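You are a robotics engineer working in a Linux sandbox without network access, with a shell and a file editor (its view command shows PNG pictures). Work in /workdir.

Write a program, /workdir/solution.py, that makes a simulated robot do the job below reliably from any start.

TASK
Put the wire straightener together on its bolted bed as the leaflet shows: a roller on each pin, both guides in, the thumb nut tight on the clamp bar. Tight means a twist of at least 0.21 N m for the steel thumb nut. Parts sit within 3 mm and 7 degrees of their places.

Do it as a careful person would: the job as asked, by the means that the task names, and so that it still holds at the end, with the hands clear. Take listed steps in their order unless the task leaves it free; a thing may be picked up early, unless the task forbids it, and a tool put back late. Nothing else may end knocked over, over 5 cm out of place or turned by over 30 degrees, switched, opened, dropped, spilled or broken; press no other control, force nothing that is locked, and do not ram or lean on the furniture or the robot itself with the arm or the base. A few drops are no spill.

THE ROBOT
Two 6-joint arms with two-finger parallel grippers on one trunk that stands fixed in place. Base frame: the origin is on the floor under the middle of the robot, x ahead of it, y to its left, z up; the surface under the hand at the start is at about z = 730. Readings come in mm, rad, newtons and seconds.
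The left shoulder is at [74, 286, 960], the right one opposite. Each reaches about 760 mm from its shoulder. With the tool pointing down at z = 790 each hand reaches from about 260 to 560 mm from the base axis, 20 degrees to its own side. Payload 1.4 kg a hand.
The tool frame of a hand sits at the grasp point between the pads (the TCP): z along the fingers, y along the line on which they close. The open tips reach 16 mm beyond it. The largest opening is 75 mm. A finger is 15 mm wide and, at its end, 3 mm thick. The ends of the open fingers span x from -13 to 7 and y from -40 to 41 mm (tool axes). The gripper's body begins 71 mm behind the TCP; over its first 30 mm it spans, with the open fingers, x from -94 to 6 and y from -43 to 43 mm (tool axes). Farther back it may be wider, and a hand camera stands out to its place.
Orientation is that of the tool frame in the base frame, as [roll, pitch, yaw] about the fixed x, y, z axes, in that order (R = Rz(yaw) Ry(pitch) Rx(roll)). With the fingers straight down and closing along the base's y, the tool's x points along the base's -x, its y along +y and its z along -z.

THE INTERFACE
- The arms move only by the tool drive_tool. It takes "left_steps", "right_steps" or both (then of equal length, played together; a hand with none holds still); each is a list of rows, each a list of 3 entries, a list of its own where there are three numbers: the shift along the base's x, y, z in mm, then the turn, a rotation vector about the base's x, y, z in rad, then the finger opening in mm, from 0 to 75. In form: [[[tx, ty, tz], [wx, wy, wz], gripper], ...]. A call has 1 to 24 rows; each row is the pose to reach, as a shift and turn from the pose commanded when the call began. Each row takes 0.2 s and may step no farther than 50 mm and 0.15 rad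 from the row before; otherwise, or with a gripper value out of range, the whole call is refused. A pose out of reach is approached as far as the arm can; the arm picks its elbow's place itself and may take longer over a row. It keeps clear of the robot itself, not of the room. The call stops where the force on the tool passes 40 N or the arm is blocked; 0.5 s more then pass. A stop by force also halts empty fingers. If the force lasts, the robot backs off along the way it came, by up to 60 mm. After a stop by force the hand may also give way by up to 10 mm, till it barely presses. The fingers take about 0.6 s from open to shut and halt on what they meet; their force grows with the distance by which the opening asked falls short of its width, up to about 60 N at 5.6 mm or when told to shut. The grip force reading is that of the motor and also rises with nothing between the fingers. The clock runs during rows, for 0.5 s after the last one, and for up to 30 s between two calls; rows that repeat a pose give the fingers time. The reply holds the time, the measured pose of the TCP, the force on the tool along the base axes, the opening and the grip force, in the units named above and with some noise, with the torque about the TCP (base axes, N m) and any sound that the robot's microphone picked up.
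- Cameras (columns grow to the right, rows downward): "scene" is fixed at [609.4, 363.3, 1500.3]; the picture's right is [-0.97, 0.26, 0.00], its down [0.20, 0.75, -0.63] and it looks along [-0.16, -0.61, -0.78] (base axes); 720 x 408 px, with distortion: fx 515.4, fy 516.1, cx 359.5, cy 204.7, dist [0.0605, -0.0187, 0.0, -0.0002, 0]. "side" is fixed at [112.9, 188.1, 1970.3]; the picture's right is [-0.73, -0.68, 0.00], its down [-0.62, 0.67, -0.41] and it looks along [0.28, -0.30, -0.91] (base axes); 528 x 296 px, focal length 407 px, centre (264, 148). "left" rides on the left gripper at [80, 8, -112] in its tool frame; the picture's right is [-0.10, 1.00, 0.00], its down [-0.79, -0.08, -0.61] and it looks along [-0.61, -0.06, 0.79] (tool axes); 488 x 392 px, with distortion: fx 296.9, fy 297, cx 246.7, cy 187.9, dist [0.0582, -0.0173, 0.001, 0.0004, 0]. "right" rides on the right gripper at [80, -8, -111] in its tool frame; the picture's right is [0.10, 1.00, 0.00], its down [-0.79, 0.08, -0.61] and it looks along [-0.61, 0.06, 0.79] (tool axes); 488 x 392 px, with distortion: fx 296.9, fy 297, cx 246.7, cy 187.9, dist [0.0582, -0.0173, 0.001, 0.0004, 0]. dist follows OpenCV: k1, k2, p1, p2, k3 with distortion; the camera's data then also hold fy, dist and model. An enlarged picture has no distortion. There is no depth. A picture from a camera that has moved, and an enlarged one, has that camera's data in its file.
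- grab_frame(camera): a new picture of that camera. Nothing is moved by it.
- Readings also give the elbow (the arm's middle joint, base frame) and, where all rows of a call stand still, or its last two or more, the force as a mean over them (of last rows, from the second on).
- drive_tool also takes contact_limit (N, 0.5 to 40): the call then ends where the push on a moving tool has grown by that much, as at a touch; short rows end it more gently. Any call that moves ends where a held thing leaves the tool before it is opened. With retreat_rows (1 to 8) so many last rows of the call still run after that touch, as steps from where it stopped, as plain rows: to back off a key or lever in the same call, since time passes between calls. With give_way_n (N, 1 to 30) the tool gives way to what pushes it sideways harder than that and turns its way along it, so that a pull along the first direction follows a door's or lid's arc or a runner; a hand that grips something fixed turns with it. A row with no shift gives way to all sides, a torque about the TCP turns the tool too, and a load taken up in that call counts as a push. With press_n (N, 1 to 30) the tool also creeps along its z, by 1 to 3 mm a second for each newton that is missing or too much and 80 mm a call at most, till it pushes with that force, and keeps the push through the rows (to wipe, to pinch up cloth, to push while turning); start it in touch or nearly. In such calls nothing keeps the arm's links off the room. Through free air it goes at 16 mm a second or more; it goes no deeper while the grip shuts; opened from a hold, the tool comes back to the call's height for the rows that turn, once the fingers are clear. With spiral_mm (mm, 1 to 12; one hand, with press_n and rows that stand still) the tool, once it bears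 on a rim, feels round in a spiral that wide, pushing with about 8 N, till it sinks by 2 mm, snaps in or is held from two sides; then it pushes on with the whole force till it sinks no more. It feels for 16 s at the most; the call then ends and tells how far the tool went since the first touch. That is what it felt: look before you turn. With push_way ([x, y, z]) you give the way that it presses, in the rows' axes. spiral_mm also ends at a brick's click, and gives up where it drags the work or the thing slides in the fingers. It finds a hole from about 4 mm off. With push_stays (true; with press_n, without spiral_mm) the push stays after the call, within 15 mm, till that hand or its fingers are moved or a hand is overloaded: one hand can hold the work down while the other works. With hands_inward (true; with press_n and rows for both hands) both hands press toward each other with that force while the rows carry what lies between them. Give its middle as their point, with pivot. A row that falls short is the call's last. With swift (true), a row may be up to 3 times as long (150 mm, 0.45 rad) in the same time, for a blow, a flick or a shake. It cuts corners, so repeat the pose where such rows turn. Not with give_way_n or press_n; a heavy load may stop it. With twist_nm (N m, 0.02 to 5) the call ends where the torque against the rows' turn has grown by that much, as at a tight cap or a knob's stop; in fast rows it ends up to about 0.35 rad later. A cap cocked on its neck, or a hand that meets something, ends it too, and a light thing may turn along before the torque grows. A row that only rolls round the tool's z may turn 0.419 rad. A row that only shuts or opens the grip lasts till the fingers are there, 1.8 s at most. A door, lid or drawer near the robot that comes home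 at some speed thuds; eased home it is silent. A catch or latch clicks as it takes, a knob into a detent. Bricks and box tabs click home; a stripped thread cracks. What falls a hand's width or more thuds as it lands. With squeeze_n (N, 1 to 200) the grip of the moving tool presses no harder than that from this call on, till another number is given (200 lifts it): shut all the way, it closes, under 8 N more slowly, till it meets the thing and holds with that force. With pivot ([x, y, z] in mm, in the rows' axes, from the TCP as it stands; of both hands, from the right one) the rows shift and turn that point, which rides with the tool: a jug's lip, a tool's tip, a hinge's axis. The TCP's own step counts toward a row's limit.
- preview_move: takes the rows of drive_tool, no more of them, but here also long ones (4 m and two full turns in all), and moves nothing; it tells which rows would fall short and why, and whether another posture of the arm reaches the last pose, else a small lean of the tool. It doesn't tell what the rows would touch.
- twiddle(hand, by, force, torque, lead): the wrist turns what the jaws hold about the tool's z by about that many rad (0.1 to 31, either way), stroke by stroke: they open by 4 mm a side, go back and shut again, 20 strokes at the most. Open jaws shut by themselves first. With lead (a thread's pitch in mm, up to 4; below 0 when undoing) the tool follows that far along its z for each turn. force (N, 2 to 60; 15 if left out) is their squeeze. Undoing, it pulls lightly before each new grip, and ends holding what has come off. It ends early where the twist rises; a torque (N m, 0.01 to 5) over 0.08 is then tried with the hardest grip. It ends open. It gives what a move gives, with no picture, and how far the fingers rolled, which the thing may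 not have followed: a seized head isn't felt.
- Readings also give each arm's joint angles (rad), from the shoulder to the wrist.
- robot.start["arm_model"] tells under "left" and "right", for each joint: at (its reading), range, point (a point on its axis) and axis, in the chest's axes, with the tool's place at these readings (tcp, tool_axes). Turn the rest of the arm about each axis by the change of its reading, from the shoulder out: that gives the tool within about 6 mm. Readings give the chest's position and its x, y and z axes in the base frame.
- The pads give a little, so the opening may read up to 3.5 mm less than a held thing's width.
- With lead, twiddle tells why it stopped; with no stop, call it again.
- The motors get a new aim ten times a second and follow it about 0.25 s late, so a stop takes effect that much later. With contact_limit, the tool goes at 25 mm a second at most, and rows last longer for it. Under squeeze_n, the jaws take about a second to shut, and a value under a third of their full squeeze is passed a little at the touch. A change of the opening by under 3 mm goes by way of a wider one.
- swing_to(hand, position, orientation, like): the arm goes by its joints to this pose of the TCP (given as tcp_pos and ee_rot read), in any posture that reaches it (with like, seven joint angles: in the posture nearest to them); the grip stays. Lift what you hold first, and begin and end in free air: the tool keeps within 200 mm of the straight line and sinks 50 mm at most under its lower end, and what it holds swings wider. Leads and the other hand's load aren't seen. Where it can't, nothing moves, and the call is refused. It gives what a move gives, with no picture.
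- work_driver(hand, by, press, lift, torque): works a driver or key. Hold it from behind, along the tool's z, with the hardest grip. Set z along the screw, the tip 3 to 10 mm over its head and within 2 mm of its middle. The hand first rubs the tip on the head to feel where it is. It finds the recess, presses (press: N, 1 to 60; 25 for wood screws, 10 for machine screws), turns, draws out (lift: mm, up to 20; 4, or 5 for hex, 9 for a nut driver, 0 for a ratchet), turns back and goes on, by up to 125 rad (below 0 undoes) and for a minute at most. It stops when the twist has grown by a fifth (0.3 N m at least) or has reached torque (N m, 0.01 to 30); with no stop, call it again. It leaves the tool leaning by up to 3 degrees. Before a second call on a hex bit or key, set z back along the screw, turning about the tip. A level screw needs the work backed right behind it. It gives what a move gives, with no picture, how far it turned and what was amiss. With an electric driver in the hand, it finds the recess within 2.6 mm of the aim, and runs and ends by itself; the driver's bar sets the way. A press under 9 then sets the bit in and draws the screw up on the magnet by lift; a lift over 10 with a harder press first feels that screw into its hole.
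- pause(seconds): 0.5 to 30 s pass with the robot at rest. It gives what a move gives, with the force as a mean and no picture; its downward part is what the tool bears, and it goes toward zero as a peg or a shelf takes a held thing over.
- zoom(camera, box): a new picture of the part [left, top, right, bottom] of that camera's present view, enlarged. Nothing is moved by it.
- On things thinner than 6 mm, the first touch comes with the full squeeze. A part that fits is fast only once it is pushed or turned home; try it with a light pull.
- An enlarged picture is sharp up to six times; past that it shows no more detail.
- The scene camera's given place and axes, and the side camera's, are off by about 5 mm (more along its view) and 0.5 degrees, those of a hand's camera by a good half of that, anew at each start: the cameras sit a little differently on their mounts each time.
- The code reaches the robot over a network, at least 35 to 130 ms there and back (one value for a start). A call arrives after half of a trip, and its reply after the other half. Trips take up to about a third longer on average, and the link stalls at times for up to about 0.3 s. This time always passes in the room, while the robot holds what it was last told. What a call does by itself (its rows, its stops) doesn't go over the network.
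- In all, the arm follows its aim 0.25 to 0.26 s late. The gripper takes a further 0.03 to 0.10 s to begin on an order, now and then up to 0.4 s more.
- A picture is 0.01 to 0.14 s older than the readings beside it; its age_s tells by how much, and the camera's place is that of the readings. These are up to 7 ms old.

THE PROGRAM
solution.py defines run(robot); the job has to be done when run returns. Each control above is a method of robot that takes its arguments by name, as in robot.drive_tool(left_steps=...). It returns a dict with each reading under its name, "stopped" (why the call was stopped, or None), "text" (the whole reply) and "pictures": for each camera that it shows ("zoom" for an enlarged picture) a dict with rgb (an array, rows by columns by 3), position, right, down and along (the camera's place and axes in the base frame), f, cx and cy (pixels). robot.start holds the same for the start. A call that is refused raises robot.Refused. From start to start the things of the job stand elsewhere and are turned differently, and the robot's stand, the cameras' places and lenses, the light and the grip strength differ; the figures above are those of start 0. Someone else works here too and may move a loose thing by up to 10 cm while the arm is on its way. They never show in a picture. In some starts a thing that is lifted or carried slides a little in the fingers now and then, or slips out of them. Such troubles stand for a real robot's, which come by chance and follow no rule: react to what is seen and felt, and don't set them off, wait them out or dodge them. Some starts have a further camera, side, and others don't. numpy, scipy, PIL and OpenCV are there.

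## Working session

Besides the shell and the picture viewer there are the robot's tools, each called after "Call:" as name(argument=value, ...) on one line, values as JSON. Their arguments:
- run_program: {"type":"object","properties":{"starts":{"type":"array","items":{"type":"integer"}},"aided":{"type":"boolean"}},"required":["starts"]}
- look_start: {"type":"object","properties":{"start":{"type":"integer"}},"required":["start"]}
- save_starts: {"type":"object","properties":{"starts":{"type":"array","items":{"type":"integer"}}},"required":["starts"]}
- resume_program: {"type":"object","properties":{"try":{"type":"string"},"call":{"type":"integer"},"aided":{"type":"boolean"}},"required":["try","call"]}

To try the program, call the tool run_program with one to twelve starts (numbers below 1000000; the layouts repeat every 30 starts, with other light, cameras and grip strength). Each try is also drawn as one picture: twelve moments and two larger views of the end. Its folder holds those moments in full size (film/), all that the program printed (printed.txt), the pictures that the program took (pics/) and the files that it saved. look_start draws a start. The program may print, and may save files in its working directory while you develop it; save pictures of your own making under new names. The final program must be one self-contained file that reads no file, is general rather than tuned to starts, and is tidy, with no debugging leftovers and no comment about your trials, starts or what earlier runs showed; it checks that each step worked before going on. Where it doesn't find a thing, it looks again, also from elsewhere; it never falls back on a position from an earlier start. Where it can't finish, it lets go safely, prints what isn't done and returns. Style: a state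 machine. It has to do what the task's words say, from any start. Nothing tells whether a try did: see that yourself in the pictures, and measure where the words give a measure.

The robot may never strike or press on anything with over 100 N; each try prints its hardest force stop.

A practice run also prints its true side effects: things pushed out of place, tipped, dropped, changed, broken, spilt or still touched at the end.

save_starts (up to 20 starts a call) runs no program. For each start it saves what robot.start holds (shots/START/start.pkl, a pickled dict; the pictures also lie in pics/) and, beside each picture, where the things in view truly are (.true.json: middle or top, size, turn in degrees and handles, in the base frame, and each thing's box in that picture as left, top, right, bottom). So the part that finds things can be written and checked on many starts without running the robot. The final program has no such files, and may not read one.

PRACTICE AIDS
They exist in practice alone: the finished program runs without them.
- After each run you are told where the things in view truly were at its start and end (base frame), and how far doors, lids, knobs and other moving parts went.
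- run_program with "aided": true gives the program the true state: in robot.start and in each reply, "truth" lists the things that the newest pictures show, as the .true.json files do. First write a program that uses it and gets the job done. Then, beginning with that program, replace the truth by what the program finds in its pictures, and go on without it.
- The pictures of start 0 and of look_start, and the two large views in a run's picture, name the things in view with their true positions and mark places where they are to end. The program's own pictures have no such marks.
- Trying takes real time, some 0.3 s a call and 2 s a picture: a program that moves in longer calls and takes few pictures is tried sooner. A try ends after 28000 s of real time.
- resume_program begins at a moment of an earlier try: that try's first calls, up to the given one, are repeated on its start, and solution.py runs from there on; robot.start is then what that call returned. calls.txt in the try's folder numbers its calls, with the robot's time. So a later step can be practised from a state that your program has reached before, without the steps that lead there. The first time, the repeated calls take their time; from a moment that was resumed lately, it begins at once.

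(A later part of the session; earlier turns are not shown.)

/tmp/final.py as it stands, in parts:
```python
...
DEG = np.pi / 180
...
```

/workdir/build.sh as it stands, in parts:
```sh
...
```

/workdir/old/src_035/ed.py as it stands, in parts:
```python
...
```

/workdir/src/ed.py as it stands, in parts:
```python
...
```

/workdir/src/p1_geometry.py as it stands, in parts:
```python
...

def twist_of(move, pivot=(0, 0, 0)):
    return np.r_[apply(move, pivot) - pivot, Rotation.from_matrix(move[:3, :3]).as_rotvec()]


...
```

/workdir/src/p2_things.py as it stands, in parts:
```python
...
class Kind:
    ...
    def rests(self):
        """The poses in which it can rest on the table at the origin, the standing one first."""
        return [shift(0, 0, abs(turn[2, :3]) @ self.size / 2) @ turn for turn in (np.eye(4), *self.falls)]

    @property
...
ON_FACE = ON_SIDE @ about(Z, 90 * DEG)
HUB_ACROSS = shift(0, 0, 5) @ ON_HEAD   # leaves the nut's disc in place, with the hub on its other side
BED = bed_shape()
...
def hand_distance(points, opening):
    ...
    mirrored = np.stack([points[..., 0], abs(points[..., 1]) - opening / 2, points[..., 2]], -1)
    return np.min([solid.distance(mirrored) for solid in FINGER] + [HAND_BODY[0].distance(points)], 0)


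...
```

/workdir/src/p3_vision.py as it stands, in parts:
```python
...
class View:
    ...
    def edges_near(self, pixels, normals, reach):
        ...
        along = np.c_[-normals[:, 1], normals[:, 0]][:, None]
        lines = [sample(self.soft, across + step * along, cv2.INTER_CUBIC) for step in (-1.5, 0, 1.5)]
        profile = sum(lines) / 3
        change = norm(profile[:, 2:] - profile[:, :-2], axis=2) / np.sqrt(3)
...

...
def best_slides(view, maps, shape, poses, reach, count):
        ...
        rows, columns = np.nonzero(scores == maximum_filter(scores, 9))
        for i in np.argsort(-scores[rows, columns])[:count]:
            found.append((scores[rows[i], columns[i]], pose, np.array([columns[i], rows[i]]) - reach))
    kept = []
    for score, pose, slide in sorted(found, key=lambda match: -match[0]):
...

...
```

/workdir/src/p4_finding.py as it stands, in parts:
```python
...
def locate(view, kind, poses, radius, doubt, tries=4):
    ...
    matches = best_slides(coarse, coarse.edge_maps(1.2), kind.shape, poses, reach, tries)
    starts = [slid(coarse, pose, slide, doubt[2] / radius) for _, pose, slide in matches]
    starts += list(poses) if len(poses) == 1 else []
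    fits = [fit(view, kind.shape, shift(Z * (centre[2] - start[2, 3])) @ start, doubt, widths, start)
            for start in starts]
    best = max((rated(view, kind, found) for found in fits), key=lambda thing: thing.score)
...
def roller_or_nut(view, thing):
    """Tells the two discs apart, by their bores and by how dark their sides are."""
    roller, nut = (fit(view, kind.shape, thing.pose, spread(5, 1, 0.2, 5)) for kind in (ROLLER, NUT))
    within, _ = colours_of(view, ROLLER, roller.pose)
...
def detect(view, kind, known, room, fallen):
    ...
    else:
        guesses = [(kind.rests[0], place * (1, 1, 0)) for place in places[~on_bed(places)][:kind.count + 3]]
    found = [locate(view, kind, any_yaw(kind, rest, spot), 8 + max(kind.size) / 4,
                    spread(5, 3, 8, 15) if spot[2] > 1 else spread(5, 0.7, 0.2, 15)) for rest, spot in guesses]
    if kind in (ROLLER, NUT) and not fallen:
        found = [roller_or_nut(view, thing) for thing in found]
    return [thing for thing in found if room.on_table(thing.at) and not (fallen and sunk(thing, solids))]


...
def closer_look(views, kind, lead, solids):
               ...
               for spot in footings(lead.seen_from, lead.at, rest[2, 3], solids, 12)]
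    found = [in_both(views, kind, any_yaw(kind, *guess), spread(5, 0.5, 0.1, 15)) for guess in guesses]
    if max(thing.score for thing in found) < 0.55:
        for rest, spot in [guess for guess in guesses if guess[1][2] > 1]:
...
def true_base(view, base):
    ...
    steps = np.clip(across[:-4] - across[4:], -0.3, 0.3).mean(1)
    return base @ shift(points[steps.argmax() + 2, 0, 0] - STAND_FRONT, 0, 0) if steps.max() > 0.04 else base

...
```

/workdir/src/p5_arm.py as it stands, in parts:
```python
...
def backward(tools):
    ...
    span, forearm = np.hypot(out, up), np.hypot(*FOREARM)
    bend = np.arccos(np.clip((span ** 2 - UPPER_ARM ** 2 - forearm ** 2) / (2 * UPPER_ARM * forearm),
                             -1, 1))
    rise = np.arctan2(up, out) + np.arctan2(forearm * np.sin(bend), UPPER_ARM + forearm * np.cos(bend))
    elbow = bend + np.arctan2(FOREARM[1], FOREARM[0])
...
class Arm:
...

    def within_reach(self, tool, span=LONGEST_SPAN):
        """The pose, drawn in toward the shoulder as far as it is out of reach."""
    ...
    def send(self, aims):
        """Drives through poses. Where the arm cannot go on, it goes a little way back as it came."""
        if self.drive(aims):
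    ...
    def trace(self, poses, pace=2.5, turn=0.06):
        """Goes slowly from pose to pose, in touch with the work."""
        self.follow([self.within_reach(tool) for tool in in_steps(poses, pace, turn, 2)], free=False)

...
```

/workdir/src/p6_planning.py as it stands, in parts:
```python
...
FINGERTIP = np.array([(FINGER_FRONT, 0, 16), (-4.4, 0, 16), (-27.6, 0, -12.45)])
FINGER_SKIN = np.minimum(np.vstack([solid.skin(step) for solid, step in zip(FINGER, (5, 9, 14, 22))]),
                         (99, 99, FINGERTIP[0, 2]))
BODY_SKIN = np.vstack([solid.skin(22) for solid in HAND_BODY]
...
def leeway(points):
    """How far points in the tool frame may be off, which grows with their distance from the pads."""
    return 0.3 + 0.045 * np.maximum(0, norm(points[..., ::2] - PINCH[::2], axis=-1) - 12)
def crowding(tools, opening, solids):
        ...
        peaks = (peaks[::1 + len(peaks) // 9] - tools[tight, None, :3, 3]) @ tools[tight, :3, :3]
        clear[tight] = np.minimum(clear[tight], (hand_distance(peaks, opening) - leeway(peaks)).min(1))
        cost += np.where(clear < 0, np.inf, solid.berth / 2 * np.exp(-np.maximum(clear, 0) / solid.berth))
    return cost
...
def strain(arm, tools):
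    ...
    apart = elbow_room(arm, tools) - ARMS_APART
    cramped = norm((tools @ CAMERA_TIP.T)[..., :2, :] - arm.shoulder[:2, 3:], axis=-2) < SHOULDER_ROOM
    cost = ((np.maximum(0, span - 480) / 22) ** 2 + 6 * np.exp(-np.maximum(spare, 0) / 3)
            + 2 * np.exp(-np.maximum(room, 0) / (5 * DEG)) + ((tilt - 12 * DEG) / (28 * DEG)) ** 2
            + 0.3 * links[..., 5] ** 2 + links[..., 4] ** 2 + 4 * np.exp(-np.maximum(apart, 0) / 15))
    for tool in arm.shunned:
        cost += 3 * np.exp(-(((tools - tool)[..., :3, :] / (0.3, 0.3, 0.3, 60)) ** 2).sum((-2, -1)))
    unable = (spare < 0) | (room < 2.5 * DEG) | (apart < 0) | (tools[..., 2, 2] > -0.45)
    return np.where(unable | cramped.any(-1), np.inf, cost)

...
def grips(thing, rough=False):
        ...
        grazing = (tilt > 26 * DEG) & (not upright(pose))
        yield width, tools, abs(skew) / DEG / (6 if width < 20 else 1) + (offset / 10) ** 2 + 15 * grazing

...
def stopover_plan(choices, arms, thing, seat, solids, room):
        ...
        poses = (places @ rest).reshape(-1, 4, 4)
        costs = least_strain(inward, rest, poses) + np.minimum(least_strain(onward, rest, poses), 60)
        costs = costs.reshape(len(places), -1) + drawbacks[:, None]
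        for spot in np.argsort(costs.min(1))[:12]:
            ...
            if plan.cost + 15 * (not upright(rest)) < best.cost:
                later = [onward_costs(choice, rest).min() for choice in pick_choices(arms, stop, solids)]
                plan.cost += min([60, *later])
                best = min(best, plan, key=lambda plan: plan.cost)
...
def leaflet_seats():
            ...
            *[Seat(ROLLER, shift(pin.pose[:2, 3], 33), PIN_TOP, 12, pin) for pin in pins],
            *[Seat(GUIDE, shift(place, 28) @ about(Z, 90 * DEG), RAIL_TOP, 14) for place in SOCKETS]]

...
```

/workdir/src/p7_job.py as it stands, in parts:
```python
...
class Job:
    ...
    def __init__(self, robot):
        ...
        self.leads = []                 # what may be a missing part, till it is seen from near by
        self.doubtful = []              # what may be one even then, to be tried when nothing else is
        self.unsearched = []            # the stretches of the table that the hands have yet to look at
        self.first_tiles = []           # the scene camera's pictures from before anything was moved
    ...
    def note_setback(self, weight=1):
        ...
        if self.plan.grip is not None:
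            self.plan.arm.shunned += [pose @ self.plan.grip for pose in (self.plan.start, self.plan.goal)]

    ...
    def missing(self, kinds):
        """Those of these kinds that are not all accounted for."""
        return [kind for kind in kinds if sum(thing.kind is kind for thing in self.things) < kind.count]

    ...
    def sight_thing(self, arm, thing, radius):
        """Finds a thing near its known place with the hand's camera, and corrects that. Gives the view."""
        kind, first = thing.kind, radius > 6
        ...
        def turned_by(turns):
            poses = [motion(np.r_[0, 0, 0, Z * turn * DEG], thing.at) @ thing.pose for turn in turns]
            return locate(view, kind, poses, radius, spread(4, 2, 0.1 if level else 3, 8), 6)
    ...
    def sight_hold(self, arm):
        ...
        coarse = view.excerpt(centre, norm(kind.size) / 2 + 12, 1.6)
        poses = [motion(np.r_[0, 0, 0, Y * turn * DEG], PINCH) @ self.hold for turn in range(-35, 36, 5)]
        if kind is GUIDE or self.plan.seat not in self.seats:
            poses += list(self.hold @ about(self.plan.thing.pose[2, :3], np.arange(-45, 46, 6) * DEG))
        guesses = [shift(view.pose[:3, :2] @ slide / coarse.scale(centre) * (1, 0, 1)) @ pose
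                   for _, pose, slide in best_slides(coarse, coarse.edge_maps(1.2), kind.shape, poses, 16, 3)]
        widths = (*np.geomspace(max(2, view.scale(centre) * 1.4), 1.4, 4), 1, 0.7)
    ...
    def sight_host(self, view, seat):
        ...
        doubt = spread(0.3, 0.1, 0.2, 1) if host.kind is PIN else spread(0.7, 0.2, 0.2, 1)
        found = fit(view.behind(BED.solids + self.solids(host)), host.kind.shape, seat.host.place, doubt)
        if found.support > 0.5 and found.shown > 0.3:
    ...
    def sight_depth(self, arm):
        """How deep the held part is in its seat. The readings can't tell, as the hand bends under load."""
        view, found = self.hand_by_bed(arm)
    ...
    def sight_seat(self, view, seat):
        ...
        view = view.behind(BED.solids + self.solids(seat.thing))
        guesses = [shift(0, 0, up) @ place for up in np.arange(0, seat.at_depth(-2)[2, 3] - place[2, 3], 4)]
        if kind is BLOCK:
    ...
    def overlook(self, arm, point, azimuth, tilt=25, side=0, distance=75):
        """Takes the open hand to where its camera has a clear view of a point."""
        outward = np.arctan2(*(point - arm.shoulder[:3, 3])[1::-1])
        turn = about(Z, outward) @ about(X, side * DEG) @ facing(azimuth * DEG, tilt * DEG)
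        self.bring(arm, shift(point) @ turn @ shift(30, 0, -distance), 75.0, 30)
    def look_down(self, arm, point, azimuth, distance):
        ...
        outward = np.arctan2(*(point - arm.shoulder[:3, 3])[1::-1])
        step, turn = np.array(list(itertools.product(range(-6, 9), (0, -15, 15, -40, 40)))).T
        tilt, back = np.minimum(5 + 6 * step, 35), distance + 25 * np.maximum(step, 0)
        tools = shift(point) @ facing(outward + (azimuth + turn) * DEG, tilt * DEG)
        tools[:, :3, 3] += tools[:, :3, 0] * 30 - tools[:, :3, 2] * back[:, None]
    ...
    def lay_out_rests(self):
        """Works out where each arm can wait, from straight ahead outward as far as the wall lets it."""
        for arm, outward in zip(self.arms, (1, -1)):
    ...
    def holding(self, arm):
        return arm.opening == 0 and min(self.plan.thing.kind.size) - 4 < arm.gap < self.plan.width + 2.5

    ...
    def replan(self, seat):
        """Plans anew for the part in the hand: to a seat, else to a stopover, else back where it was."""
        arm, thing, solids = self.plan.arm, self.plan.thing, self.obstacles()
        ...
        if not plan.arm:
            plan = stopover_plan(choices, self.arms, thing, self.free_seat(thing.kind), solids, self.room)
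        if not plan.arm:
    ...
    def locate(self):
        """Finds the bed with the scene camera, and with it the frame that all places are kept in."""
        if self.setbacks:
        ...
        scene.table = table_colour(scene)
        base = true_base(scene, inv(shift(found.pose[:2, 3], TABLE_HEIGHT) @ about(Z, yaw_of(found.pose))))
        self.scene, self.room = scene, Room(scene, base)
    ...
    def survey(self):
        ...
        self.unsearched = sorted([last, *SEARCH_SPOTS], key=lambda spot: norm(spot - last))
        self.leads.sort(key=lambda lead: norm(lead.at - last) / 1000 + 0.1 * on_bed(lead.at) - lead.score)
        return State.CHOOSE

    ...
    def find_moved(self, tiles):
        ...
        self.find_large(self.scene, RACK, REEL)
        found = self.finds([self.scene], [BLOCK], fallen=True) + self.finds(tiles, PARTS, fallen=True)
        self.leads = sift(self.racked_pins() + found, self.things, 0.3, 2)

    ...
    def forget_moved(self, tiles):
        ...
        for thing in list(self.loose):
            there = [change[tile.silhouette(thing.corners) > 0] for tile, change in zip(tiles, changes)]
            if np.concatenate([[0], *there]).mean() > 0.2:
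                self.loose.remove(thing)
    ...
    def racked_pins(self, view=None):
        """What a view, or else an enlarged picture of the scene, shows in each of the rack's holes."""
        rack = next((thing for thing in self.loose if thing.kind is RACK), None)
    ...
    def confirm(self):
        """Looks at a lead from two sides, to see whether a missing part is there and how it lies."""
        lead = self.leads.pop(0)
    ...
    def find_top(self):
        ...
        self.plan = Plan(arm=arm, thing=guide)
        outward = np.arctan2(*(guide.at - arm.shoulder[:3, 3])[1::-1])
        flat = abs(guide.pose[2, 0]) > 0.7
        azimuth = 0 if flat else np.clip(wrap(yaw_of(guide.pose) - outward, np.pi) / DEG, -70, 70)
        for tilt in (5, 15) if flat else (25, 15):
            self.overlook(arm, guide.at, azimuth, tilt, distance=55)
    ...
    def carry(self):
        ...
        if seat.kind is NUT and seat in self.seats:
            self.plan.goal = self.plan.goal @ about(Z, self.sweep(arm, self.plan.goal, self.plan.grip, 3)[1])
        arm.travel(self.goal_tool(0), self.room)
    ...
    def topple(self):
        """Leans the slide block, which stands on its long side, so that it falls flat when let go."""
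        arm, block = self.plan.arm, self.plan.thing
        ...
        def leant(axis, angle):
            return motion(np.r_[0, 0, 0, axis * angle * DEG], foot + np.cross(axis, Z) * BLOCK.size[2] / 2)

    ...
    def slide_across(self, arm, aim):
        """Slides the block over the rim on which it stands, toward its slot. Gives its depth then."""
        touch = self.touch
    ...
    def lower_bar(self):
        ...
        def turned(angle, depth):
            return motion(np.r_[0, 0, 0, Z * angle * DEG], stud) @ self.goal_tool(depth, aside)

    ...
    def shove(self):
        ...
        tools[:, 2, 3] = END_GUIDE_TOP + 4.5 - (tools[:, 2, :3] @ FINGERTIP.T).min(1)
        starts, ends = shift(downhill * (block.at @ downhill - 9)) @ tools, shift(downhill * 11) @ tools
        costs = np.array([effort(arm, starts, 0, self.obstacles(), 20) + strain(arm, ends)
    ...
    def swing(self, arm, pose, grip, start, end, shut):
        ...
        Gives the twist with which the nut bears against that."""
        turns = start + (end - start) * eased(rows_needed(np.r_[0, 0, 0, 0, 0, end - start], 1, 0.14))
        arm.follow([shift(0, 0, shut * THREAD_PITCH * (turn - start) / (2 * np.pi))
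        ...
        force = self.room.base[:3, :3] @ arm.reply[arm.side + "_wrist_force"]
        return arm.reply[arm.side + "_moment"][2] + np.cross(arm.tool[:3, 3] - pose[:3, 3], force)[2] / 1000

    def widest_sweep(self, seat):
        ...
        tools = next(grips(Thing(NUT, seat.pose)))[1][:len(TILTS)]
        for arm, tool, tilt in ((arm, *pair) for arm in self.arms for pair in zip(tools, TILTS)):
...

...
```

```bash
cd /workdir && python3 - <<'E'
import sys; sys.path.insert(0,'src')
from ed import sub
S=[
('p1','''def twist_of(move, pivot=(0, 0, 0)):''','''def turning(axis, degrees, pivot):
    return motion(np.r_[0, 0, 0, axis * degrees * DEG], pivot)


def twist_of(move, pivot=(0, 0, 0)):'''),
('p2','''        return [shift(0, 0, abs(turn[2, :3]) @ self.size / 2) @ turn for turn in (np.eye(4), *self.falls)]''',
'''        return [shift(0, 0, abs(turn[2, :3]) @ self.size / 2) @ turn
                for turn in (np.eye(4), *self.falls)]'''),
('p2',"# leaves the nut's disc in place, with the hub on its other side","# puts the nut's hub on the other side of its disc"),
('p2','''    return np.min([solid.distance(mirrored) for solid in FINGER] + [HAND_BODY[0].distance(points)], 0)''',
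'''    fingers = [solid.distance(mirrored) for solid in FINGER]
    return np.min([*fingers, HAND_BODY[0].distance(points)], 0)'''),
('p3','''        lines = [sample(self.soft, across + step * along, cv2.INTER_CUBIC) for step in (-1.5, 0, 1.5)]''',
'''        lines = [sample(self.soft, across + step * along, cv2.INTER_CUBIC)
                 for step in (-1.5, 0, 1.5)]'''),
('p3','''        for i in np.argsort(-scores[rows, columns])[:count]:
            found.append((scores[rows[i], columns[i]], pose, np.array([columns[i], rows[i]]) - reach))''',
'''        for i in np.argsort(-scores[rows, columns])[:count]:
            slide = np.array([columns[i], rows[i]]) - reach
            found.append((scores[rows[i], columns[i]], pose, slide))'''),
('p4','''    fits = [fit(view, kind.shape, shift(Z * (centre[2] - start[2, 3])) @ start, doubt, widths, start)
            for start in starts]''',
'''    guesses = [shift(0, 0, centre[2] - start[2, 3]) @ start for start in starts]
    fits = [fit(view, kind.shape, guess, doubt, widths, start)
            for guess, start in zip(guesses, starts)]'''),
('p4','''    roller, nut = (fit(view, kind.shape, thing.pose, spread(5, 1, 0.2, 5)) for kind in (ROLLER, NUT))''',
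'''    doubt = spread(5, 1, 0.2, 5)
    roller, nut = (fit(view, kind.shape, thing.pose, doubt) for kind in (ROLLER, NUT))'''),
('p4','''        guesses = [(kind.rests[0], place * (1, 1, 0)) for place in places[~on_bed(places)][:kind.count + 3]]
    found = [locate(view, kind, any_yaw(kind, rest, spot), 8 + max(kind.size) / 4,
                    spread(5, 3, 8, 15) if spot[2] > 1 else spread(5, 0.7, 0.2, 15)) for rest, spot in guesses]''',
'''        guesses = [(kind.rests[0], place * (1, 1, 0))
                   for place in places[~on_bed(places)][:kind.count + 3]]
    found = [locate(view, kind, any_yaw(kind, rest, spot), 8 + max(kind.size) / 4,
                    spread(5, 3, 8, 15) if spot[2] > 1 else spread(5, 0.7, 0.2, 15))
             for rest, spot in guesses]'''),
('p4','''    return [thing for thing in found if room.on_table(thing.at) and not (fallen and sunk(thing, solids))]''',
'''    return [thing for thing in found
            if room.on_table(thing.at) and not (fallen and sunk(thing, solids))]'''),
('p4','''    found = [in_both(views, kind, any_yaw(kind, *guess), spread(5, 0.5, 0.1, 15)) for guess in guesses]''',
'''    found = [in_both(views, kind, any_yaw(kind, *guess), spread(5, 0.5, 0.1, 15))
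             for guess in guesses]'''),
('p4','''    return base @ shift(points[steps.argmax() + 2, 0, 0] - STAND_FRONT, 0, 0) if steps.max() > 0.04 else base''',
'''    if steps.max() <= 0.04:
        return base
    return base @ shift(points[steps.argmax() + 2, 0, 0] - STAND_FRONT, 0, 0)'''),
('p5','''    bend = np.arccos(np.clip((span ** 2 - UPPER_ARM ** 2 - forearm ** 2) / (2 * UPPER_ARM * forearm),
                             -1, 1))
    rise = np.arctan2(up, out) + np.arctan2(forearm * np.sin(bend), UPPER_ARM + forearm * np.cos(bend))''',
'''    cosine = (span ** 2 - UPPER_ARM ** 2 - forearm ** 2) / (2 * UPPER_ARM * forearm)
    bend = np.arccos(np.clip(cosine, -1, 1))
    rise = (np.arctan2(up, out)
            + np.arctan2(forearm * np.sin(bend), UPPER_ARM + forearm * np.cos(bend)))'''),
('p5','"""Drives through poses. Where the arm cannot go on, it goes a little way back as it came."""','"""Drives through poses. Where the arm cannot go on, it goes a little way back."""'),
('p5','''        self.follow([self.within_reach(tool) for tool in in_steps(poses, pace, turn, 2)], free=False)''',
'''        tools = in_steps(poses, pace, turn, 2)
        self.follow([self.within_reach(tool) for tool in tools], free=False)'''),
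('p5','''    def within_reach(self, tool, span=LONGEST_SPAN):''','''    def bearing(self, point):
        """The azimuth in which a point lies from the shoulder."""
        x, y, _ = point - self.shoulder[:3, 3]
        return np.arctan2(y, x)

    def within_reach(self, tool, span=LONGEST_SPAN):'''),
('p6','''FINGER_SKIN = np.minimum(np.vstack([solid.skin(step) for solid, step in zip(FINGER, (5, 9, 14, 22))]),
                         (99, 99, FINGERTIP[0, 2]))''',
'''FINGER_SKIN = np.vstack([np.minimum(solid.skin(step), (99, 99, FINGERTIP[0, 2]))
                         for solid, step in zip(FINGER, (5, 9, 14, 22))])'''),
('p6','"""How far points in the tool frame may be off, which grows with their distance from the pads."""','"""How far points in the tool frame may be off: the more, the farther from the pads."""'),
('p6','''        clear[tight] = np.minimum(clear[tight], (hand_distance(peaks, opening) - leeway(peaks)).min(1))
        cost += np.where(clear < 0, np.inf, solid.berth / 2 * np.exp(-np.maximum(clear, 0) / solid.berth))''',
'''        from_peaks = (hand_distance(peaks, opening) - leeway(peaks)).min(1)
        clear[tight] = np.minimum(clear[tight], from_peaks)
        nearness = solid.berth / 2 * np.exp(-np.maximum(clear, 0) / solid.berth)
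        cost += np.where(clear < 0, np.inf, nearness)'''),
('p6','''    cramped = norm((tools @ CAMERA_TIP.T)[..., :2, :] - arm.shoulder[:2, 3:], axis=-2) < SHOULDER_ROOM
''','''    camera_out = norm((tools @ CAMERA_TIP.T)[..., :2, :] - arm.shoulder[:2, 3:], axis=-2).min(-1)
'''),
('p6','''            + 0.3 * links[..., 5] ** 2 + links[..., 4] ** 2 + 4 * np.exp(-np.maximum(apart, 0) / 15))''',
'''            + 0.3 * links[..., 5] ** 2 + links[..., 4] ** 2
            + 4 * np.exp(-np.maximum(apart, 0) / 15))'''),
('p6','unable | cramped.any(-1)','unable | (camera_out < SHOULDER_ROOM)'),
('p6','''        yield width, tools, abs(skew) / DEG / (6 if width < 20 else 1) + (offset / 10) ** 2 + 15 * grazing''',
'''        askew = abs(skew) / DEG / (6 if width < 20 else 1)
        yield width, tools, askew + (offset / 10) ** 2 + 15 * grazing'''),
('p6','''        costs = least_strain(inward, rest, poses) + np.minimum(least_strain(onward, rest, poses), 60)''',
'''        costs = least_strain(inward, rest, poses)
        costs += np.minimum(least_strain(onward, rest, poses), 60)'''),
('p6','''                later = [onward_costs(choice, rest).min() for choice in pick_choices(arms, stop, solids)]
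                plan.cost += min([60, *later])''',
'''                later = pick_choices(arms, stop, solids)
                plan.cost += min([60] + [onward_costs(choice, rest).min() for choice in later])'''),
('p6','''            *[Seat(GUIDE, shift(place, 28) @ about(Z, 90 * DEG), RAIL_TOP, 14) for place in SOCKETS]]''',
'''            *[Seat(GUIDE, shift(xy, 28) @ about(Z, 90 * DEG), RAIL_TOP, 14) for xy in SOCKETS]]'''),
('p7','# what may be one even then, to be tried when nothing else is','# what is unsure even then, to be tried last'),
('p7','# the stretches of the table that the hands have yet to look at','# the stretches of table that the hands have yet to look at'),
('p7','''            self.plan.arm.shunned += [pose @ self.plan.grip for pose in (self.plan.start, self.plan.goal)]''',
'''            ends = self.plan.start, self.plan.goal
            self.plan.arm.shunned += [pose @ self.plan.grip for pose in ends]'''),
('p7','''        return [kind for kind in kinds if sum(thing.kind is kind for thing in self.things) < kind.count]''',
'''        known = collections.Counter(thing.kind for thing in self.things)
        return [kind for kind in kinds if known[kind] < kind.count]'''),
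('p7','''"""Finds a thing near its known place with the hand's camera, and corrects that. Gives the view."""''','''"""Corrects a thing's known place with the hand's camera. Gives the view."""'''),
('p7','''            poses = [motion(np.r_[0, 0, 0, Z * turn * DEG], thing.at) @ thing.pose for turn in turns]''','''            poses = [turning(Z, turn, thing.at) @ thing.pose for turn in turns]'''),
('p7','''[motion(np.r_[0, 0, 0, Y * turn * DEG], PINCH) @ self.hold for turn in range(-35, 36, 5)]''','''[turning(Y, turn, PINCH) @ self.hold for turn in range(-35, 36, 5)]'''),
('p7','''            poses += list(self.hold @ about(self.plan.thing.pose[2, :3], np.arange(-45, 46, 6) * DEG))
''','''            upward = self.plan.thing.pose[2, :3]
            poses += list(self.hold @ about(upward, np.arange(-45, 46, 6) * DEG))
        matches = best_slides(coarse, coarse.edge_maps(1.2), kind.shape, poses, 16, 3)
'''),
('p7','''                   for _, pose, slide in best_slides(coarse, coarse.edge_maps(1.2), kind.shape, poses, 16, 3)]''','''                   for _, pose, slide in matches]'''),
('p7','''        found = fit(view.behind(BED.solids + self.solids(host)), host.kind.shape, seat.host.place, doubt)''',
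'''        view = view.behind(BED.solids + self.solids(host))
        found = fit(view, host.kind.shape, seat.host.place, doubt)'''),
('p7','''"""How deep the held part is in its seat. The readings can't tell, as the hand bends under load."""''','''"""How deep the held part is in its seat. A hand bends under load, so only sight tells."""'''),
('p7','''        guesses = [shift(0, 0, up) @ place for up in np.arange(0, seat.at_depth(-2)[2, 3] - place[2, 3], 4)]''',
'''        highest = seat.at_depth(-2)[2, 3] - place[2, 3]
        guesses = [shift(0, 0, up) @ place for up in np.arange(0, highest, 4)]'''),
('p7','''        outward = np.arctan2(*(point - arm.shoulder[:3, 3])[1::-1])
        turn = about(Z, outward) @ about(X, side * DEG) @ facing(azimuth * DEG, tilt * DEG)''',
'''        turn = (about(Z, arm.bearing(point)) @ about(X, side * DEG)
                @ facing(azimuth * DEG, tilt * DEG))'''),
('p7','''        outward = np.arctan2(*(point - arm.shoulder[:3, 3])[1::-1])
        step, turn''','''        step, turn'''),
('p7','facing(outward + (azimuth + turn) * DEG, tilt * DEG)','facing(arm.bearing(point) + (azimuth + turn) * DEG, tilt * DEG)'),
('p7','"""Works out where each arm can wait, from straight ahead outward as far as the wall lets it."""','"""Works out where each arm can wait, from straight ahead outward up to the wall."""'),
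('p7','''        return arm.opening == 0 and min(self.plan.thing.kind.size) - 4 < arm.gap < self.plan.width + 2.5''',
'''        return (arm.opening == 0
                and min(self.plan.thing.kind.size) - 4 < arm.gap < self.plan.width + 2.5)'''),
('p7','"""Plans anew for the part in the hand: to a seat, else to a stopover, else back where it was."""','"""Plans anew for the held part: to a seat, else to a stopover, else back where it was."""'),
('p7','''            plan = stopover_plan(choices, self.arms, thing, self.free_seat(thing.kind), solids, self.room)''',
'''            later = self.free_seat(thing.kind)
            plan = stopover_plan(choices, self.arms, thing, later, solids, self.room)'''),
('p7','"""Finds the bed with the scene camera, and with it the frame that all places are kept in."""','"""Finds the bed with the scene camera, and so the frame that all places are kept in."""'),
('p7','''        base = true_base(scene, inv(shift(found.pose[:2, 3], TABLE_HEIGHT) @ about(Z, yaw_of(found.pose))))''',
'''        level_bed = shift(found.pose[:2, 3], TABLE_HEIGHT) @ about(Z, yaw_of(found.pose))
        base = true_base(scene, inv(level_bed))'''),
('p7','''        self.leads.sort(key=lambda lead: norm(lead.at - last) / 1000 + 0.1 * on_bed(lead.at) - lead.score)''',
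'''        self.leads.sort(
            key=lambda lead: norm(lead.at - last) / 1000 + 0.1 * on_bed(lead.at) - lead.score)'''),
('p7','''        found = self.finds([self.scene], [BLOCK], fallen=True) + self.finds(tiles, PARTS, fallen=True)''',
'''        found = self.finds([self.scene], [BLOCK], fallen=True)
        found += self.finds(tiles, PARTS, fallen=True)'''),
('p7','''            there = [change[tile.silhouette(thing.corners) > 0] for tile, change in zip(tiles, changes)]''',
'''            there = [change[tile.silhouette(thing.corners) > 0]
                     for tile, change in zip(tiles, changes)]'''),
('p7','''"""What a view, or else an enlarged picture of the scene, shows in each of the rack's holes."""''','''"""What a view, or else an enlarged picture of the scene, shows in the rack's holes."""'''),
('p7','"""Looks at a lead from two sides, to see whether a missing part is there and how it lies."""','"""Looks at a lead from two sides: whether a missing part is there, and how it lies."""'),
('p7','''        outward = np.arctan2(*(guide.at - arm.shoulder[:3, 3])[1::-1])
        flat = abs(guide.pose[2, 0]) > 0.7
        azimuth = 0 if flat else np.clip(wrap(yaw_of(guide.pose) - outward, np.pi) / DEG, -70, 70)''',
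'''        flat = abs(guide.pose[2, 0]) > 0.7
        along_hole = wrap(yaw_of(guide.pose) - arm.bearing(guide.at), np.pi)
        azimuth = 0 if flat else np.clip(along_hole / DEG, -70, 70)'''),
('p7','''            self.plan.goal = self.plan.goal @ about(Z, self.sweep(arm, self.plan.goal, self.plan.grip, 3)[1])''',
'''            _, wound_back = self.sweep(arm, self.plan.goal, self.plan.grip, 3)
            self.plan.goal = self.plan.goal @ about(Z, wound_back)'''),
('p7','"""Leans the slide block, which stands on its long side, so that it falls flat when let go."""','"""Leans the slide block, which stands on its long side, so that it falls flat."""'),
('p7','''motion(np.r_[0, 0, 0, axis * angle * DEG], foot + np.cross(axis, Z) * BLOCK.size[2] / 2)''','''turning(axis, angle, foot + np.cross(axis, Z) * BLOCK.size[2] / 2)'''),
('p7','"""Slides the block over the rim on which it stands, toward its slot. Gives its depth then."""','"""Slides the block over the rim on which it stands, toward its slot. Gives its depth."""'),
('p7','''motion(np.r_[0, 0, 0, Z * angle * DEG], stud) @''','''turning(Z, angle, stud) @'''),
('p7','''        starts, ends = shift(downhill * (block.at @ downhill - 9)) @ tools, shift(downhill * 11) @ tools''',
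'''        starts = shift(downhill * (block.at @ downhill - 9)) @ tools
        ends = shift(downhill * 11) @ tools'''),
('p7','''        turns = start + (end - start) * eased(rows_needed(np.r_[0, 0, 0, 0, 0, end - start], 1, 0.14))''',
'''        rows = rows_needed(np.r_[0, 0, 0, Z * (end - start)], 1, 0.14)
        turns = start + (end - start) * eased(rows)'''),
('p7','''        return arm.reply[arm.side + "_moment"][2] + np.cross(arm.tool[:3, 3] - pose[:3, 3], force)[2] / 1000''',
'''        lever = (arm.tool[:3, 3] - pose[:3, 3]) / 1000
        return arm.reply[arm.side + "_moment"][2] + np.cross(lever, force)[2]'''),
('p7','''        for arm, tool, tilt in ((arm, *pair) for arm in self.arms for pair in zip(tools, TILTS)):
            grip = about(Z, np.arctan2(*(seat.mouth - arm.shoulder[:3, 3])[1::-1])) @ inv(seat.pose) @ tool
            low, high = self.sweep(arm, seat.pose, grip)
            found.append((high - low - 2 * abs(tilt) + 30 * DEG * (arm is self.plan.arm), arm, grip, low, high))
        return max(found, key=lambda sweep: sweep[0] if sweep[4] > sweep[3] else -np.inf)[1:]''',
'''        for arm, (tool, tilt) in itertools.product(self.arms, zip(tools, TILTS)):
            grip = about(Z, arm.bearing(seat.mouth)) @ inv(seat.pose) @ tool
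            low, high = self.sweep(arm, seat.pose, grip)
            merit = high - low - 2 * abs(tilt) + 30 * DEG * (arm is self.plan.arm)
            found.append((merit if high > low else -np.inf, arm, grip, low, high))
        return max(found, key=lambda sweep: sweep[0])[1:]'''),
]
for p,a,b in S: sub(p,a,b)
E
awk 'length>100 {print FILENAME":"FNR": "$0}' src/p[0-9]*.py; ./build.sh debug.py; cat dev/plan.py | head -40; python3 dev/plan.py 0,3 all 2>&1 | tail -8
```

```text
2757 /workdir/solution.py
import sys;sys.path.insert(0,'/workdir/src')
import lib
from lib import *
B=pickle.load(open('/workdir/dev/beds.pkl','rb'))
NM={'slide block':BLOCK,'grooved roller':ROLLER,'wire guide':GUIDE,'clamp bar':BAR,'steel thumb nut':NUT,'pin rack':RACK,'axle pin':PIN}
class R:pass
def world(s):
    M=(B[s]+B[s+30])/2;base=inv(shift(M[:2,3],730)@about(Z,yaw_of(M)));r=R();r.start=shot(s);r.Refused=KeyError
    job=Job(r);scene=View(r.start['pictures']['scene']);scene.pose=base@scene.pose;scene.table=table_colour(scene);lib.table_edges=lambda *a:(-317,-429);job.room=Room(scene,base)
    for a in job.arms:a.shoulder=base@a.shoulder
    job.loose=[Thing(NM[t['name']],base@shift(t['centre'])@about(Z,t['yaw']*DEG)) for t in truth(s) if t['name'] in NM]
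    job.tight=True;job.lay_out_rests()
    return job
tilt=lambda T:round(np.arctan2(-T[2,0],-T[2,2])/DEG)
def play(job,only=None):
    out=[]
    while job.next_seat:
        seat=job.next_seat
        if only and seat.kind not in only:
            t=next(t for t in job.loose if t.kind is seat.kind);job.loose.remove(t);seat.thing=t;t.pose=seat.pose;seat.checked=True;continue
        t0=time.time()
        try:job.choose()
        except Setback as e:out.append(f'FAIL {seat.kind.name}');t=next(t for t in job.loose if t.kind is seat.kind);job.loose.remove(t);seat.thing=t;t.pose=seat.pose;seat.checked=True;continue
        p=job.plan;n=seat.kind.name.split()[-1][:3]
        if p.seat is seat:
            out.append(f'{n}:{p.arm.side[0]}{tilt(p.thing.pose@p.grip)}>{tilt(p.goal@p.grip)}/{p.cost:.0f}');job.loose.remove(p.thing);seat.thing=p.thing;p.thing.pose=seat.pose;seat.checked=True
        else:
            out.append(f'[{n} {p.arm.side[0]} w{p.width:.0f} {tilt(p.thing.pose@p.grip)}>{tilt(p.goal@p.grip)} {p.thing.at[0]:.0f},{p.thing.at[1]:.0f}->{p.goal[0,3]:.0f},{p.goal[1,3]:.0f}{"" if upright(p.seat.pose) else "~"} /{p.cost:.0f} {time.time()-t0:.0f}s]');p.thing.pose=p.seat.pose
    return out
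if __name__=='__main__':
  for s in map(int,sys.argv[1].split(',')):
    job=world(s);print(s,*play(job,None if len(sys.argv)>2 else (BLOCK,BAR,NUT,GUIDE)),end=" ")
    seat=job.seats[2];job.plan=Plan();keep=job.seats;job.seats=keep[:3];arm,g,lo,hi=job.widest_sweep(seat);print('sweep',arm.side[0],tilt(g),round((hi-lo)/DEG),flush=True)
0 blo:l35>35/4 bar:r30>30/2 nut:r30>30/1 pin:r25>25/1 pin:r15>15/0 pin:r15>15/0 pin:r10>10/0 pin:r20>20/0 rol:r25>25/1 rol:r15>15/0 rol:r15>15/0 rol:r10>10/0 rol:r25>25/2 gui:r0>0/2 gui:l30>30/2 sweep r 30 110
3 blo:l30>30/5 bar:l35>35/5 nut:l30>30/1 pin:r20>20/0 pin:r15>15/0 pin:r15>15/0 pin:r10>10/0 pin:r20>20/0 rol:r20>20/1 rol:r15>15/0 rol:r15>15/0 rol:r10>10/0 rol:r20>20/1 gui:r20>20/1 gui:l10>10/0 sweep r 30 110
```

Call:
run_program(starts=[39,33,35,37], aided=true)

```text
start 39: the program ran to its end; ended at 919 s after 576 calls; force stops 0; side effects: none; picture: runs/036_start39/film.png
truly, at the start (base frame, mm): slide block middle [267.0, 68.0, 738.0], turned -158.0 degrees; axle pin middle [438.0, 26.0, 763.0], turned -43.0 degrees; grooved roller middle [648.0, -26.0, 737.0], turned -38.0 degrees; axle pin middle [464.0, 53.0, 763.0], turned -43.0 degrees; grooved roller middle [523.0, 19.0, 737.0], turned 55.0 degrees; axle pin middle [490.0, 81.0, 763.0], turned -43.0 degrees; grooved roller middle [684.0, 72.0, 737.0], turned -122.0 degrees; axle pin middle [516.0, 109.0, 763.0], turned -43.0 degrees; grooved roller middle [489.0, -45.0, 737.0], turned 82.0 degrees; axle pin middle [542.0, 136.0, 763.0], turned -43.0 degrees; grooved roller middle [312.0, -14.0, 737.0], turned 118.0 degrees; wire guide middle [399.0, 115.0, 748.0], turned -115.0 degrees; wire guide middle [621.0, 102.0, 748.0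], turned 109.0 degrees; clamp bar middle [586.0, -67.0, 736.0], turned -173.0 degrees; steel thumb nut middle [270.0, 237.0, 737.0], turned -95.0 degrees; pin rack middle [490.0, 81.0, 743.0], turned -43.0 degrees
truly, at the end (base frame, mm): slide block middle [419.0, 249.0, 748.0], turned -45.0 degrees; axle pin middle [394.0, 261.0, 761.0], turned -13.0 degrees; grooved roller middle [428.0, 185.0, 763.0], turned -10.0 degrees; axle pin middle [431.0, 224.0, 761.0], turned -26.0 degrees; grooved roller middle [431.0, 224.0, 763.0], turned 46.0 degrees; axle pin middle [391.0, 221.0, 761.0], turned -26.0 degrees; grooved roller middle [354.0, 258.0, 763.0], turned 176.0 degrees; axle pin middle [428.0, 185.0, 761.0], turned -34.0 degrees; grooved roller middle [391.0, 221.0, 763.0], turned 141.0 degrees; axle pin middle [354.0, 259.0, 761.0], turned -44.0 degrees; grooved roller middle [394.0, 260.0, 763.0], turned 179.0 degrees; wire guide middle [472.0, 163.0, 758.0], turned -44.0 degrees; wire guide middle [332.0, 303.0, 758.0], turned 136.0 degrees; clamp bar middle [444.0, 275.0, 762.0], turned 135.0 degrees; steel thumb nut middle [444.0, 275.0, 775.0], turned 51.0 degrees; brown reel box right side middle [38.0, 481.0, 731.0], turned to 0.0 degrees (shut 90.0, open 0.0)
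truly, parts that move: brown reel box right side turns from 90 (shut) to 0 (open) degrees: 0 at the start, 0 to 0 on the way, 0 at the end

start 33: the program ran to its end; ended at 1071 s after 666 calls; force stops 0; side effects: none; picture: runs/036_start33/film.png
truly, at the start (base frame, mm): slide block middle [490.0, 196.0, 738.0], turned 35.0 degrees; axle pin middle [401.0, -220.0, 763.0], turned -93.0 degrees; grooved roller middle [431.0, 57.0, 737.0], turned -86.0 degrees; axle pin middle [439.0, -222.0, 763.0], turned -93.0 degrees; grooved roller middle [425.0, -154.0, 737.0], turned -127.0 degrees; axle pin middle [476.0, -224.0, 763.0], turned -93.0 degrees; grooved roller middle [532.0, -350.0, 737.0], turned 98.0 degrees; axle pin middle [514.0, -226.0, 763.0], turned -93.0 degrees; grooved roller middle [306.0, -259.0, 737.0], turned 4.0 degrees; axle pin middle [552.0, -228.0, 763.0], turned -93.0 degrees; grooved roller middle [403.0, -7.0, 737.0], turned -56.0 degrees; wire guide middle [600.0, -278.0, 748.0], turned -119.0 degrees; wire guide middle [326.0, 8.0, 748.0], turned 48.0 degrees; clamp bar middle [235.0, -166.0, 736.0], turned 4.0 degrees; steel thumb nut middle [267.0, -74.0, 737.0], turned 90.0 degrees; copper reel middle [390.0, 295.0, 740.0], turned -90.0 degrees
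truly, at the end (base frame, mm): slide block middle [522.0, -21.0, 748.0], turned -90.0 degrees; axle pin middle [483.0, 32.0, 761.0], turned -58.0 degrees; grooved roller middle [483.0, 32.0, 763.0], turned -76.0 degrees; axle pin middle [513.0, -47.0, 761.0], turned -69.0 degrees; grooved roller middle [484.0, -20.0, 763.0], turned -138.0 degrees; axle pin middle [513.0, 6.0, 761.0], turned -62.0 degrees; grooved roller middle [513.0, -46.0, 763.0], turned 138.0 degrees; axle pin middle [484.0, -72.0, 761.0], turned -70.0 degrees; grooved roller middle [483.0, -72.0, 763.0], turned -16.0 degrees; axle pin middle [484.0, -20.0, 761.0], turned -66.0 degrees; grooved roller middle [514.0, 6.0, 763.0], turned -72.0 degrees; wire guide middle [499.0, -119.0, 758.0], turned -92.0 degrees; wire guide middle [499.0, 79.0, 758.0], turned 90.0 degrees; clamp bar middle [559.0, -20.0, 762.0], turned -91.0 degrees; steel thumb nut middle [558.0, -20.0, 775.0], turned 51.0 degrees; pin rack middle [477.0, -224.0, 743.0], turned -93.0 degrees
truly, parts that move: brown reel box front wall turns from 90 (shut) to 0 (open) degrees: -0 at the start, -0 to -0 on the way, -0 at the end
Setback in GRASP: the clamp bar is not where it was
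Setback in CARRY: the clamp bar slipped out

start 35: the program ran to its end; ended at 1044 s after 667 calls; force stops 0; side effects: none; picture: runs/036_start35/film.png
truly, at the start (base frame, mm): slide block middle [510.0, 170.0, 738.0], turned -74.0 degrees; axle pin middle [429.0, -280.0, 763.0], turned -56.0 degrees; grooved roller middle [346.0, -279.0, 737.0], turned 42.0 degrees; axle pin middle [461.0, -259.0, 763.0], turned -56.0 degrees; grooved roller middle [648.0, -247.0, 737.0], turned -171.0 degrees; axle pin middle [492.0, -238.0, 763.0], turned -56.0 degrees; grooved roller middle [433.0, -75.0, 737.0], turned -127.0 degrees; axle pin middle [524.0, -217.0, 763.0], turned -56.0 degrees; grooved roller middle [643.0, -325.0, 737.0], turned -32.0 degrees; axle pin middle [555.0, -196.0, 763.0], turned -56.0 degrees; grooved roller middle [426.0, -401.0, 737.0], turned -54.0 degrees; wire guide middle [292.0, -322.0, 748.0], turned 59.0 degrees; wire guide middle [499.0, -19.0, 748.0], turned -1.0 degrees; clamp bar middle [755.0, -255.0, 736.0], turned 100.0 degrees; steel thumb nut middle [318.0, -219.0, 737.0], turned 138.0 degrees; pin rack middle [492.0, -238.0, 743.0], turned -56.0 degrees
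truly, at the end (base frame, mm): slide block middle [572.0, -21.0, 748.0], turned -90.0 degrees; axle pin middle [533.0, 32.0, 761.0], turned -21.0 degrees; grooved roller middle [563.0, -46.0, 763.0], turned 33.0 degrees; axle pin middle [534.0, -72.0, 761.0], turned -42.0 degrees; grooved roller middle [533.0, 32.0, 763.0], turned -151.0 degrees; axle pin middle [534.0, -20.0, 761.0], turned -40.0 degrees; grooved roller middle [563.0, 5.0, 763.0], turned -127.0 degrees; axle pin middle [563.0, -46.0, 761.0], turned -42.0 degrees; grooved roller middle [534.0, -20.0, 763.0], turned -21.0 degrees; axle pin middle [563.0, 6.0, 761.0], turned -33.0 degrees; grooved roller middle [534.0, -72.0, 763.0], turned -24.0 degrees; wire guide middle [549.0, 79.0, 758.0], turned 90.0 degrees; wire guide middle [548.0, -119.0, 758.0], turned -91.0 degrees; clamp bar middle [608.0, -21.0, 762.0], turned 91.0 degrees; steel thumb nut middle [608.0, -20.0, 775.0], turned 92.0 degrees; pin rack middle [492.0, -238.0, 743.0], turned -56.0 degrees

start 37: the program ran to its end; ended at 1121 s after 665 calls; force stops 0; side effects: none; picture: runs/036_start37/film.png
truly, at the start (base frame, mm): slide block middle [656.0, 154.0, 738.0], turned 175.0 degrees; axle pin middle [432.0, -192.0, 763.0], turned -100.0 degrees; grooved roller middle [437.0, -360.0, 737.0], turned 129.0 degrees; axle pin middle [469.0, -198.0, 763.0], turned -100.0 degrees; grooved roller middle [485.0, -286.0, 737.0], turned 108.0 degrees; axle pin middle [507.0, -205.0, 763.0], turned -100.0 degrees; grooved roller middle [325.0, -252.0, 737.0], turned -129.0 degrees; axle pin middle [544.0, -211.0, 763.0], turned -100.0 degrees; grooved roller middle [504.0, -380.0, 737.0], turned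 144.0 degrees; axle pin middle [582.0, -217.0, 763.0], turned -100.0 degrees; grooved roller middle [578.0, -386.0, 737.0], turned -106.0 degrees; wire guide middle [492.0, 23.0, 748.0], turned 111.0 degrees; wire guide middle [643.0, -268.0, 748.0], turned -96.0 degrees; clamp bar middle [555.0, -328.0, 736.0], turned -86.0 degrees; steel thumb nut middle [376.0, 16.0, 737.0], turned 26.0 degrees; pin rack middle [507.0, -205.0, 743.0], turned -100.0 degrees
truly, at the end (base frame, mm): slide block middle [573.0, -20.0, 748.0], turned -90.0 degrees; axle pin middle [534.0, 32.0, 761.0], turned -89.0 degrees; grooved roller middle [534.0, -72.0, 763.0], turned 166.0 degrees; axle pin middle [564.0, 7.0, 761.0], turned -80.0 degrees; grooved roller middle [564.0, 6.0, 763.0], turned 135.0 degrees; axle pin middle [564.0, -46.0, 761.0], turned -81.0 degrees; grooved roller middle [534.0, 31.0, 763.0], turned -168.0 degrees; axle pin middle [533.0, -20.0, 761.0], turned -81.0 degrees; grooved roller middle [564.0, -46.0, 763.0], turned -177.0 degrees; axle pin middle [534.0, -72.0, 761.0], turned -81.0 degrees; grooved roller middle [533.0, -20.0, 763.0], turned -89.0 degrees; wire guide middle [549.0, -119.0, 758.0], turned 90.0 degrees; wire guide middle [548.0, 79.0, 758.0], turned -91.0 degrees; clamp bar middle [608.0, -21.0, 762.0], turned -87.0 degrees; steel thumb nut middle [608.0, -20.0, 775.0], turned 38.0 degrees; brown reel box inner wall middle [318.0, 530.0, 731.0], turned to -0.0 degrees (shut 90.0, open 0.0)
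truly, parts that move: brown reel box inner wall turns from 90 (shut) to 0 (open) degrees: -0 at the start, -0 to -0 on the way, -0 at the end; brown reel box right front ear turns from 90 (shut) to 0 (open) degrees: -0 at the start, -0 to -0 on the way, -0 at the end
Setback in CARRY: the thumb nut slipped out
Setback in GRASP: the hand does not get down to the pin
```

```bash
cd /workdir && ls runs/036_start37; cat > dev/sum.sh <<'E'
#!/bin/bash
for r in /workdir/runs/$1_*; do echo "== $(basename $r) $(tail -1 $r/log.txt)"; echo -n "twist: "; grep "  NUT" $r/log.txt | tail -3 | awk '{printf "%s(z%s) ", $8, $6}'; grep DEPTH $r/log.txt | awk '{k=$4; t=$6; n++; if (t>m[k]) m[k]=t} END {printf " depth looks %d, most misses ", n; for (k in m) printf "%s:%d ", k, m[k]; print ""}'; grep -E "SETBACK|STOPOVER|CONFIRMED .|TEXT|SHOVE|TOPPLE|SEARCH|False truth" $r/log.txt | cut -c1-190; done
E
chmod +x dev/sum.sh; dev/sum.sh 036
```

```text
calls.txt
film
film.png
log.txt
moves.pkl
pics
printed.txt
rec.pkl
seats.pkl
solution.py
== 036_start33  666 1071.1 END cpu 94
twist: 0.13(z45.8) 0.37(z45.7) 0.72(z45.6)  depth looks 39, most misses guide:2 nut:1 block:0 roller:0 pin:2 bar:0 
  62  112.4   SEAT block pic 63 sup 0.69 shown 0.72 [-0.2 2.1 4.8 | 5.3 0.7 -0.1] ev 34 False truth [ 4.4  3.6 22. ] yaw -90 tilt 5
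  65  115.7   SEAT block pic 66 sup 0.69 shown 0.81 [-0.6 1.3 4.5 | 5.4 -0.3 -0.0] ev 58 False truth [ 4.4  3.6 22. ] yaw -90 tilt 5
  68  120.4   SEAT block pic 69 sup 0.71 shown 0.78 [-0.3 1.3 4.1 | 5.3 -0.2 -0.0] ev 52 False truth [ 4.4  3.6 22. ] yaw -90 tilt 5
  68  120.4 SHOVE cpu 21
  84  145.7   SETBACK Setback in GRASP: the clamp bar is not where it was truth [-202.6 -160.7    6. ] yaw -4 tilt 0
 100  172.0   CONFIRMED bar -208,-163,6 0.82;truth [-202.6 -160.7    6. ] yaw -4 tilt 0
 108  185.1   SETBACK Setback in CARRY: the clamp bar slipped out truth [-202.6 -156.7    6. ] yaw -19 tilt 0
 122  212.0   CONFIRMED bar -208,-160,7 0.81;truth [-202.6 -156.7    6. ] yaw -19 tilt 0
== 036_start35  667 1043.5 END cpu 70
twist: 0.08(z45.7) 0.25(z45.6) 0.77(z45.5)  depth looks 40, most misses guide:1 nut:0 block:0 roller:1 pin:1 bar:2 
  63  114.1   SEAT block pic 64 sup 0.73 shown 0.76 [-0.5 3.3 4.0 | 5.1 0.1 0.1] ev 28 False truth [ 0.7 -0.2 22. ] yaw -90 tilt 5
  66  117.9   SEAT block pic 67 sup 0.71 shown 0.80 [-0.3 2.0 4.0 | 5.4 -0.4 0.1] ev 63 False truth [ 0.7 -0.2 22. ] yaw -90 tilt 5
  69  122.5   SEAT block pic 70 sup 0.71 shown 0.78 [-0.4 2.5 4.1 | 5.4 -0.1 0.1] ev 53 False truth [ 0.7 -0.2 22. ] yaw -90 tilt 5
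  69  122.5 SHOVE cpu 23
  81  140.4 SEARCH cpu 24
  85  154.5 SEARCH cpu 24
  89  167.0 SEARCH cpu 25
  97  185.9   CONFIRMED bar 185,-239,5 0.83;truth [ 184.1 -236.9    6. ] yaw 100 tilt 0
 606  958.2   PLAN guide right cost 2.0 width 16 pick (-278.5 -302.2 38.7 yaw -119 lean 10.0) place (-169.9 0.1 38.8 yaw -135 lean 10.0) STOPOVER
== 036_start37  665 1121.0 END cpu 96
twist: 0.08(z45.1) 0.39(z45.0) 0.54(z44.9)  depth looks 32, most misses guide:0 nut:0 block:1 roller:0 pin:0 bar:0 
  33   60.1   PLAN slide block left cost 14.4 width 44 pick (82.4 174.0 27.8 yaw 175 lean 35.0) place (-167.8 183.8 27.6 yaw 60 lean 35.0) STOPOVER
  89  166.5   SEAT block pic 90 sup 0.67 shown 0.70 [0.2 0.8 4.4 | -5.1 0.4 -0.1] ev 31 False truth [-0.3 -7.1 22. ] yaw -90 tilt 5
  92  170.2   SEAT block pic 93 sup 0.67 shown 0.73 [0.0 0.2 4.5 | -5.0 -0.3 0.2] ev 52 False truth [-0.3 -7.1 22. ] yaw -90 tilt 5
  95  174.8   SEAT block pic 96 sup 0.66 shown 0.78 [0.4 -0.3 3.7 | -5.1 -0.5 0.1] ev 50 False truth [-0.3 -7.1 22. ] yaw -90 tilt 5
  95  174.8 SHOVE cpu 21
 146  255.2   SETBACK Setback in CARRY: the thumb nut slipped out truth [-198.1   33.8   15. ] yaw 23 tilt 16
 160  289.1   CONFIRMED nut -199,40,8 0.73;truth [-200.1   36.8    7. ] yaw 23 tilt 0
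 329  671.5   SETBACK Setback in GRASP: the hand does not get down to the pin truth [-142.1 -177.4   33. ] yaw -100 tilt 0
 346  718.5   CONFIRMED pin -141,-175,33 0.65;truth [-142.1 -177.4   33. ] yaw -100 tilt 0
== 036_start39  576  919.3 END cpu 88
twist: 0.13(z46.1) 0.49(z46.0) 0.81(z45.9)  depth looks 36, most misses guide:0 nut:1 block:0 roller:1 pin:1 bar:0 
  64  114.7   SEAT block pic 65 sup 0.69 shown 0.95 [-0.4 1.4 4.8 | 5.6 0.6 0.0] ev 55 False truth [ 0.8 -7.5 22. ] yaw -91 tilt 5
  67  117.2   SEAT block pic 68 sup 0.70 shown 1.00 [-0.1 1.7 5.1 | 5.6 -0.1 0.1] ev 59 False truth [ 0.8 -7.5 22. ] yaw -91 tilt 5
  70  121.6   SEAT block pic 71 sup 0.69 shown 0.80 [-0.2 0.7 3.9 | 5.1 -0.4 -0.0] ev 63 False truth [ 0.8 -7.5 22. ] yaw -91 tilt 5
  70  121.6 SHOVE cpu 20
 569  904.9   SEAT guide pic 570 sup 0.72 shown 0.18 [0.1 0.1 -0.2 | -0.0 0.0 1.1] ev 6 False truth [-20.6  91.2  28. ] yaw 90 tilt 0
```

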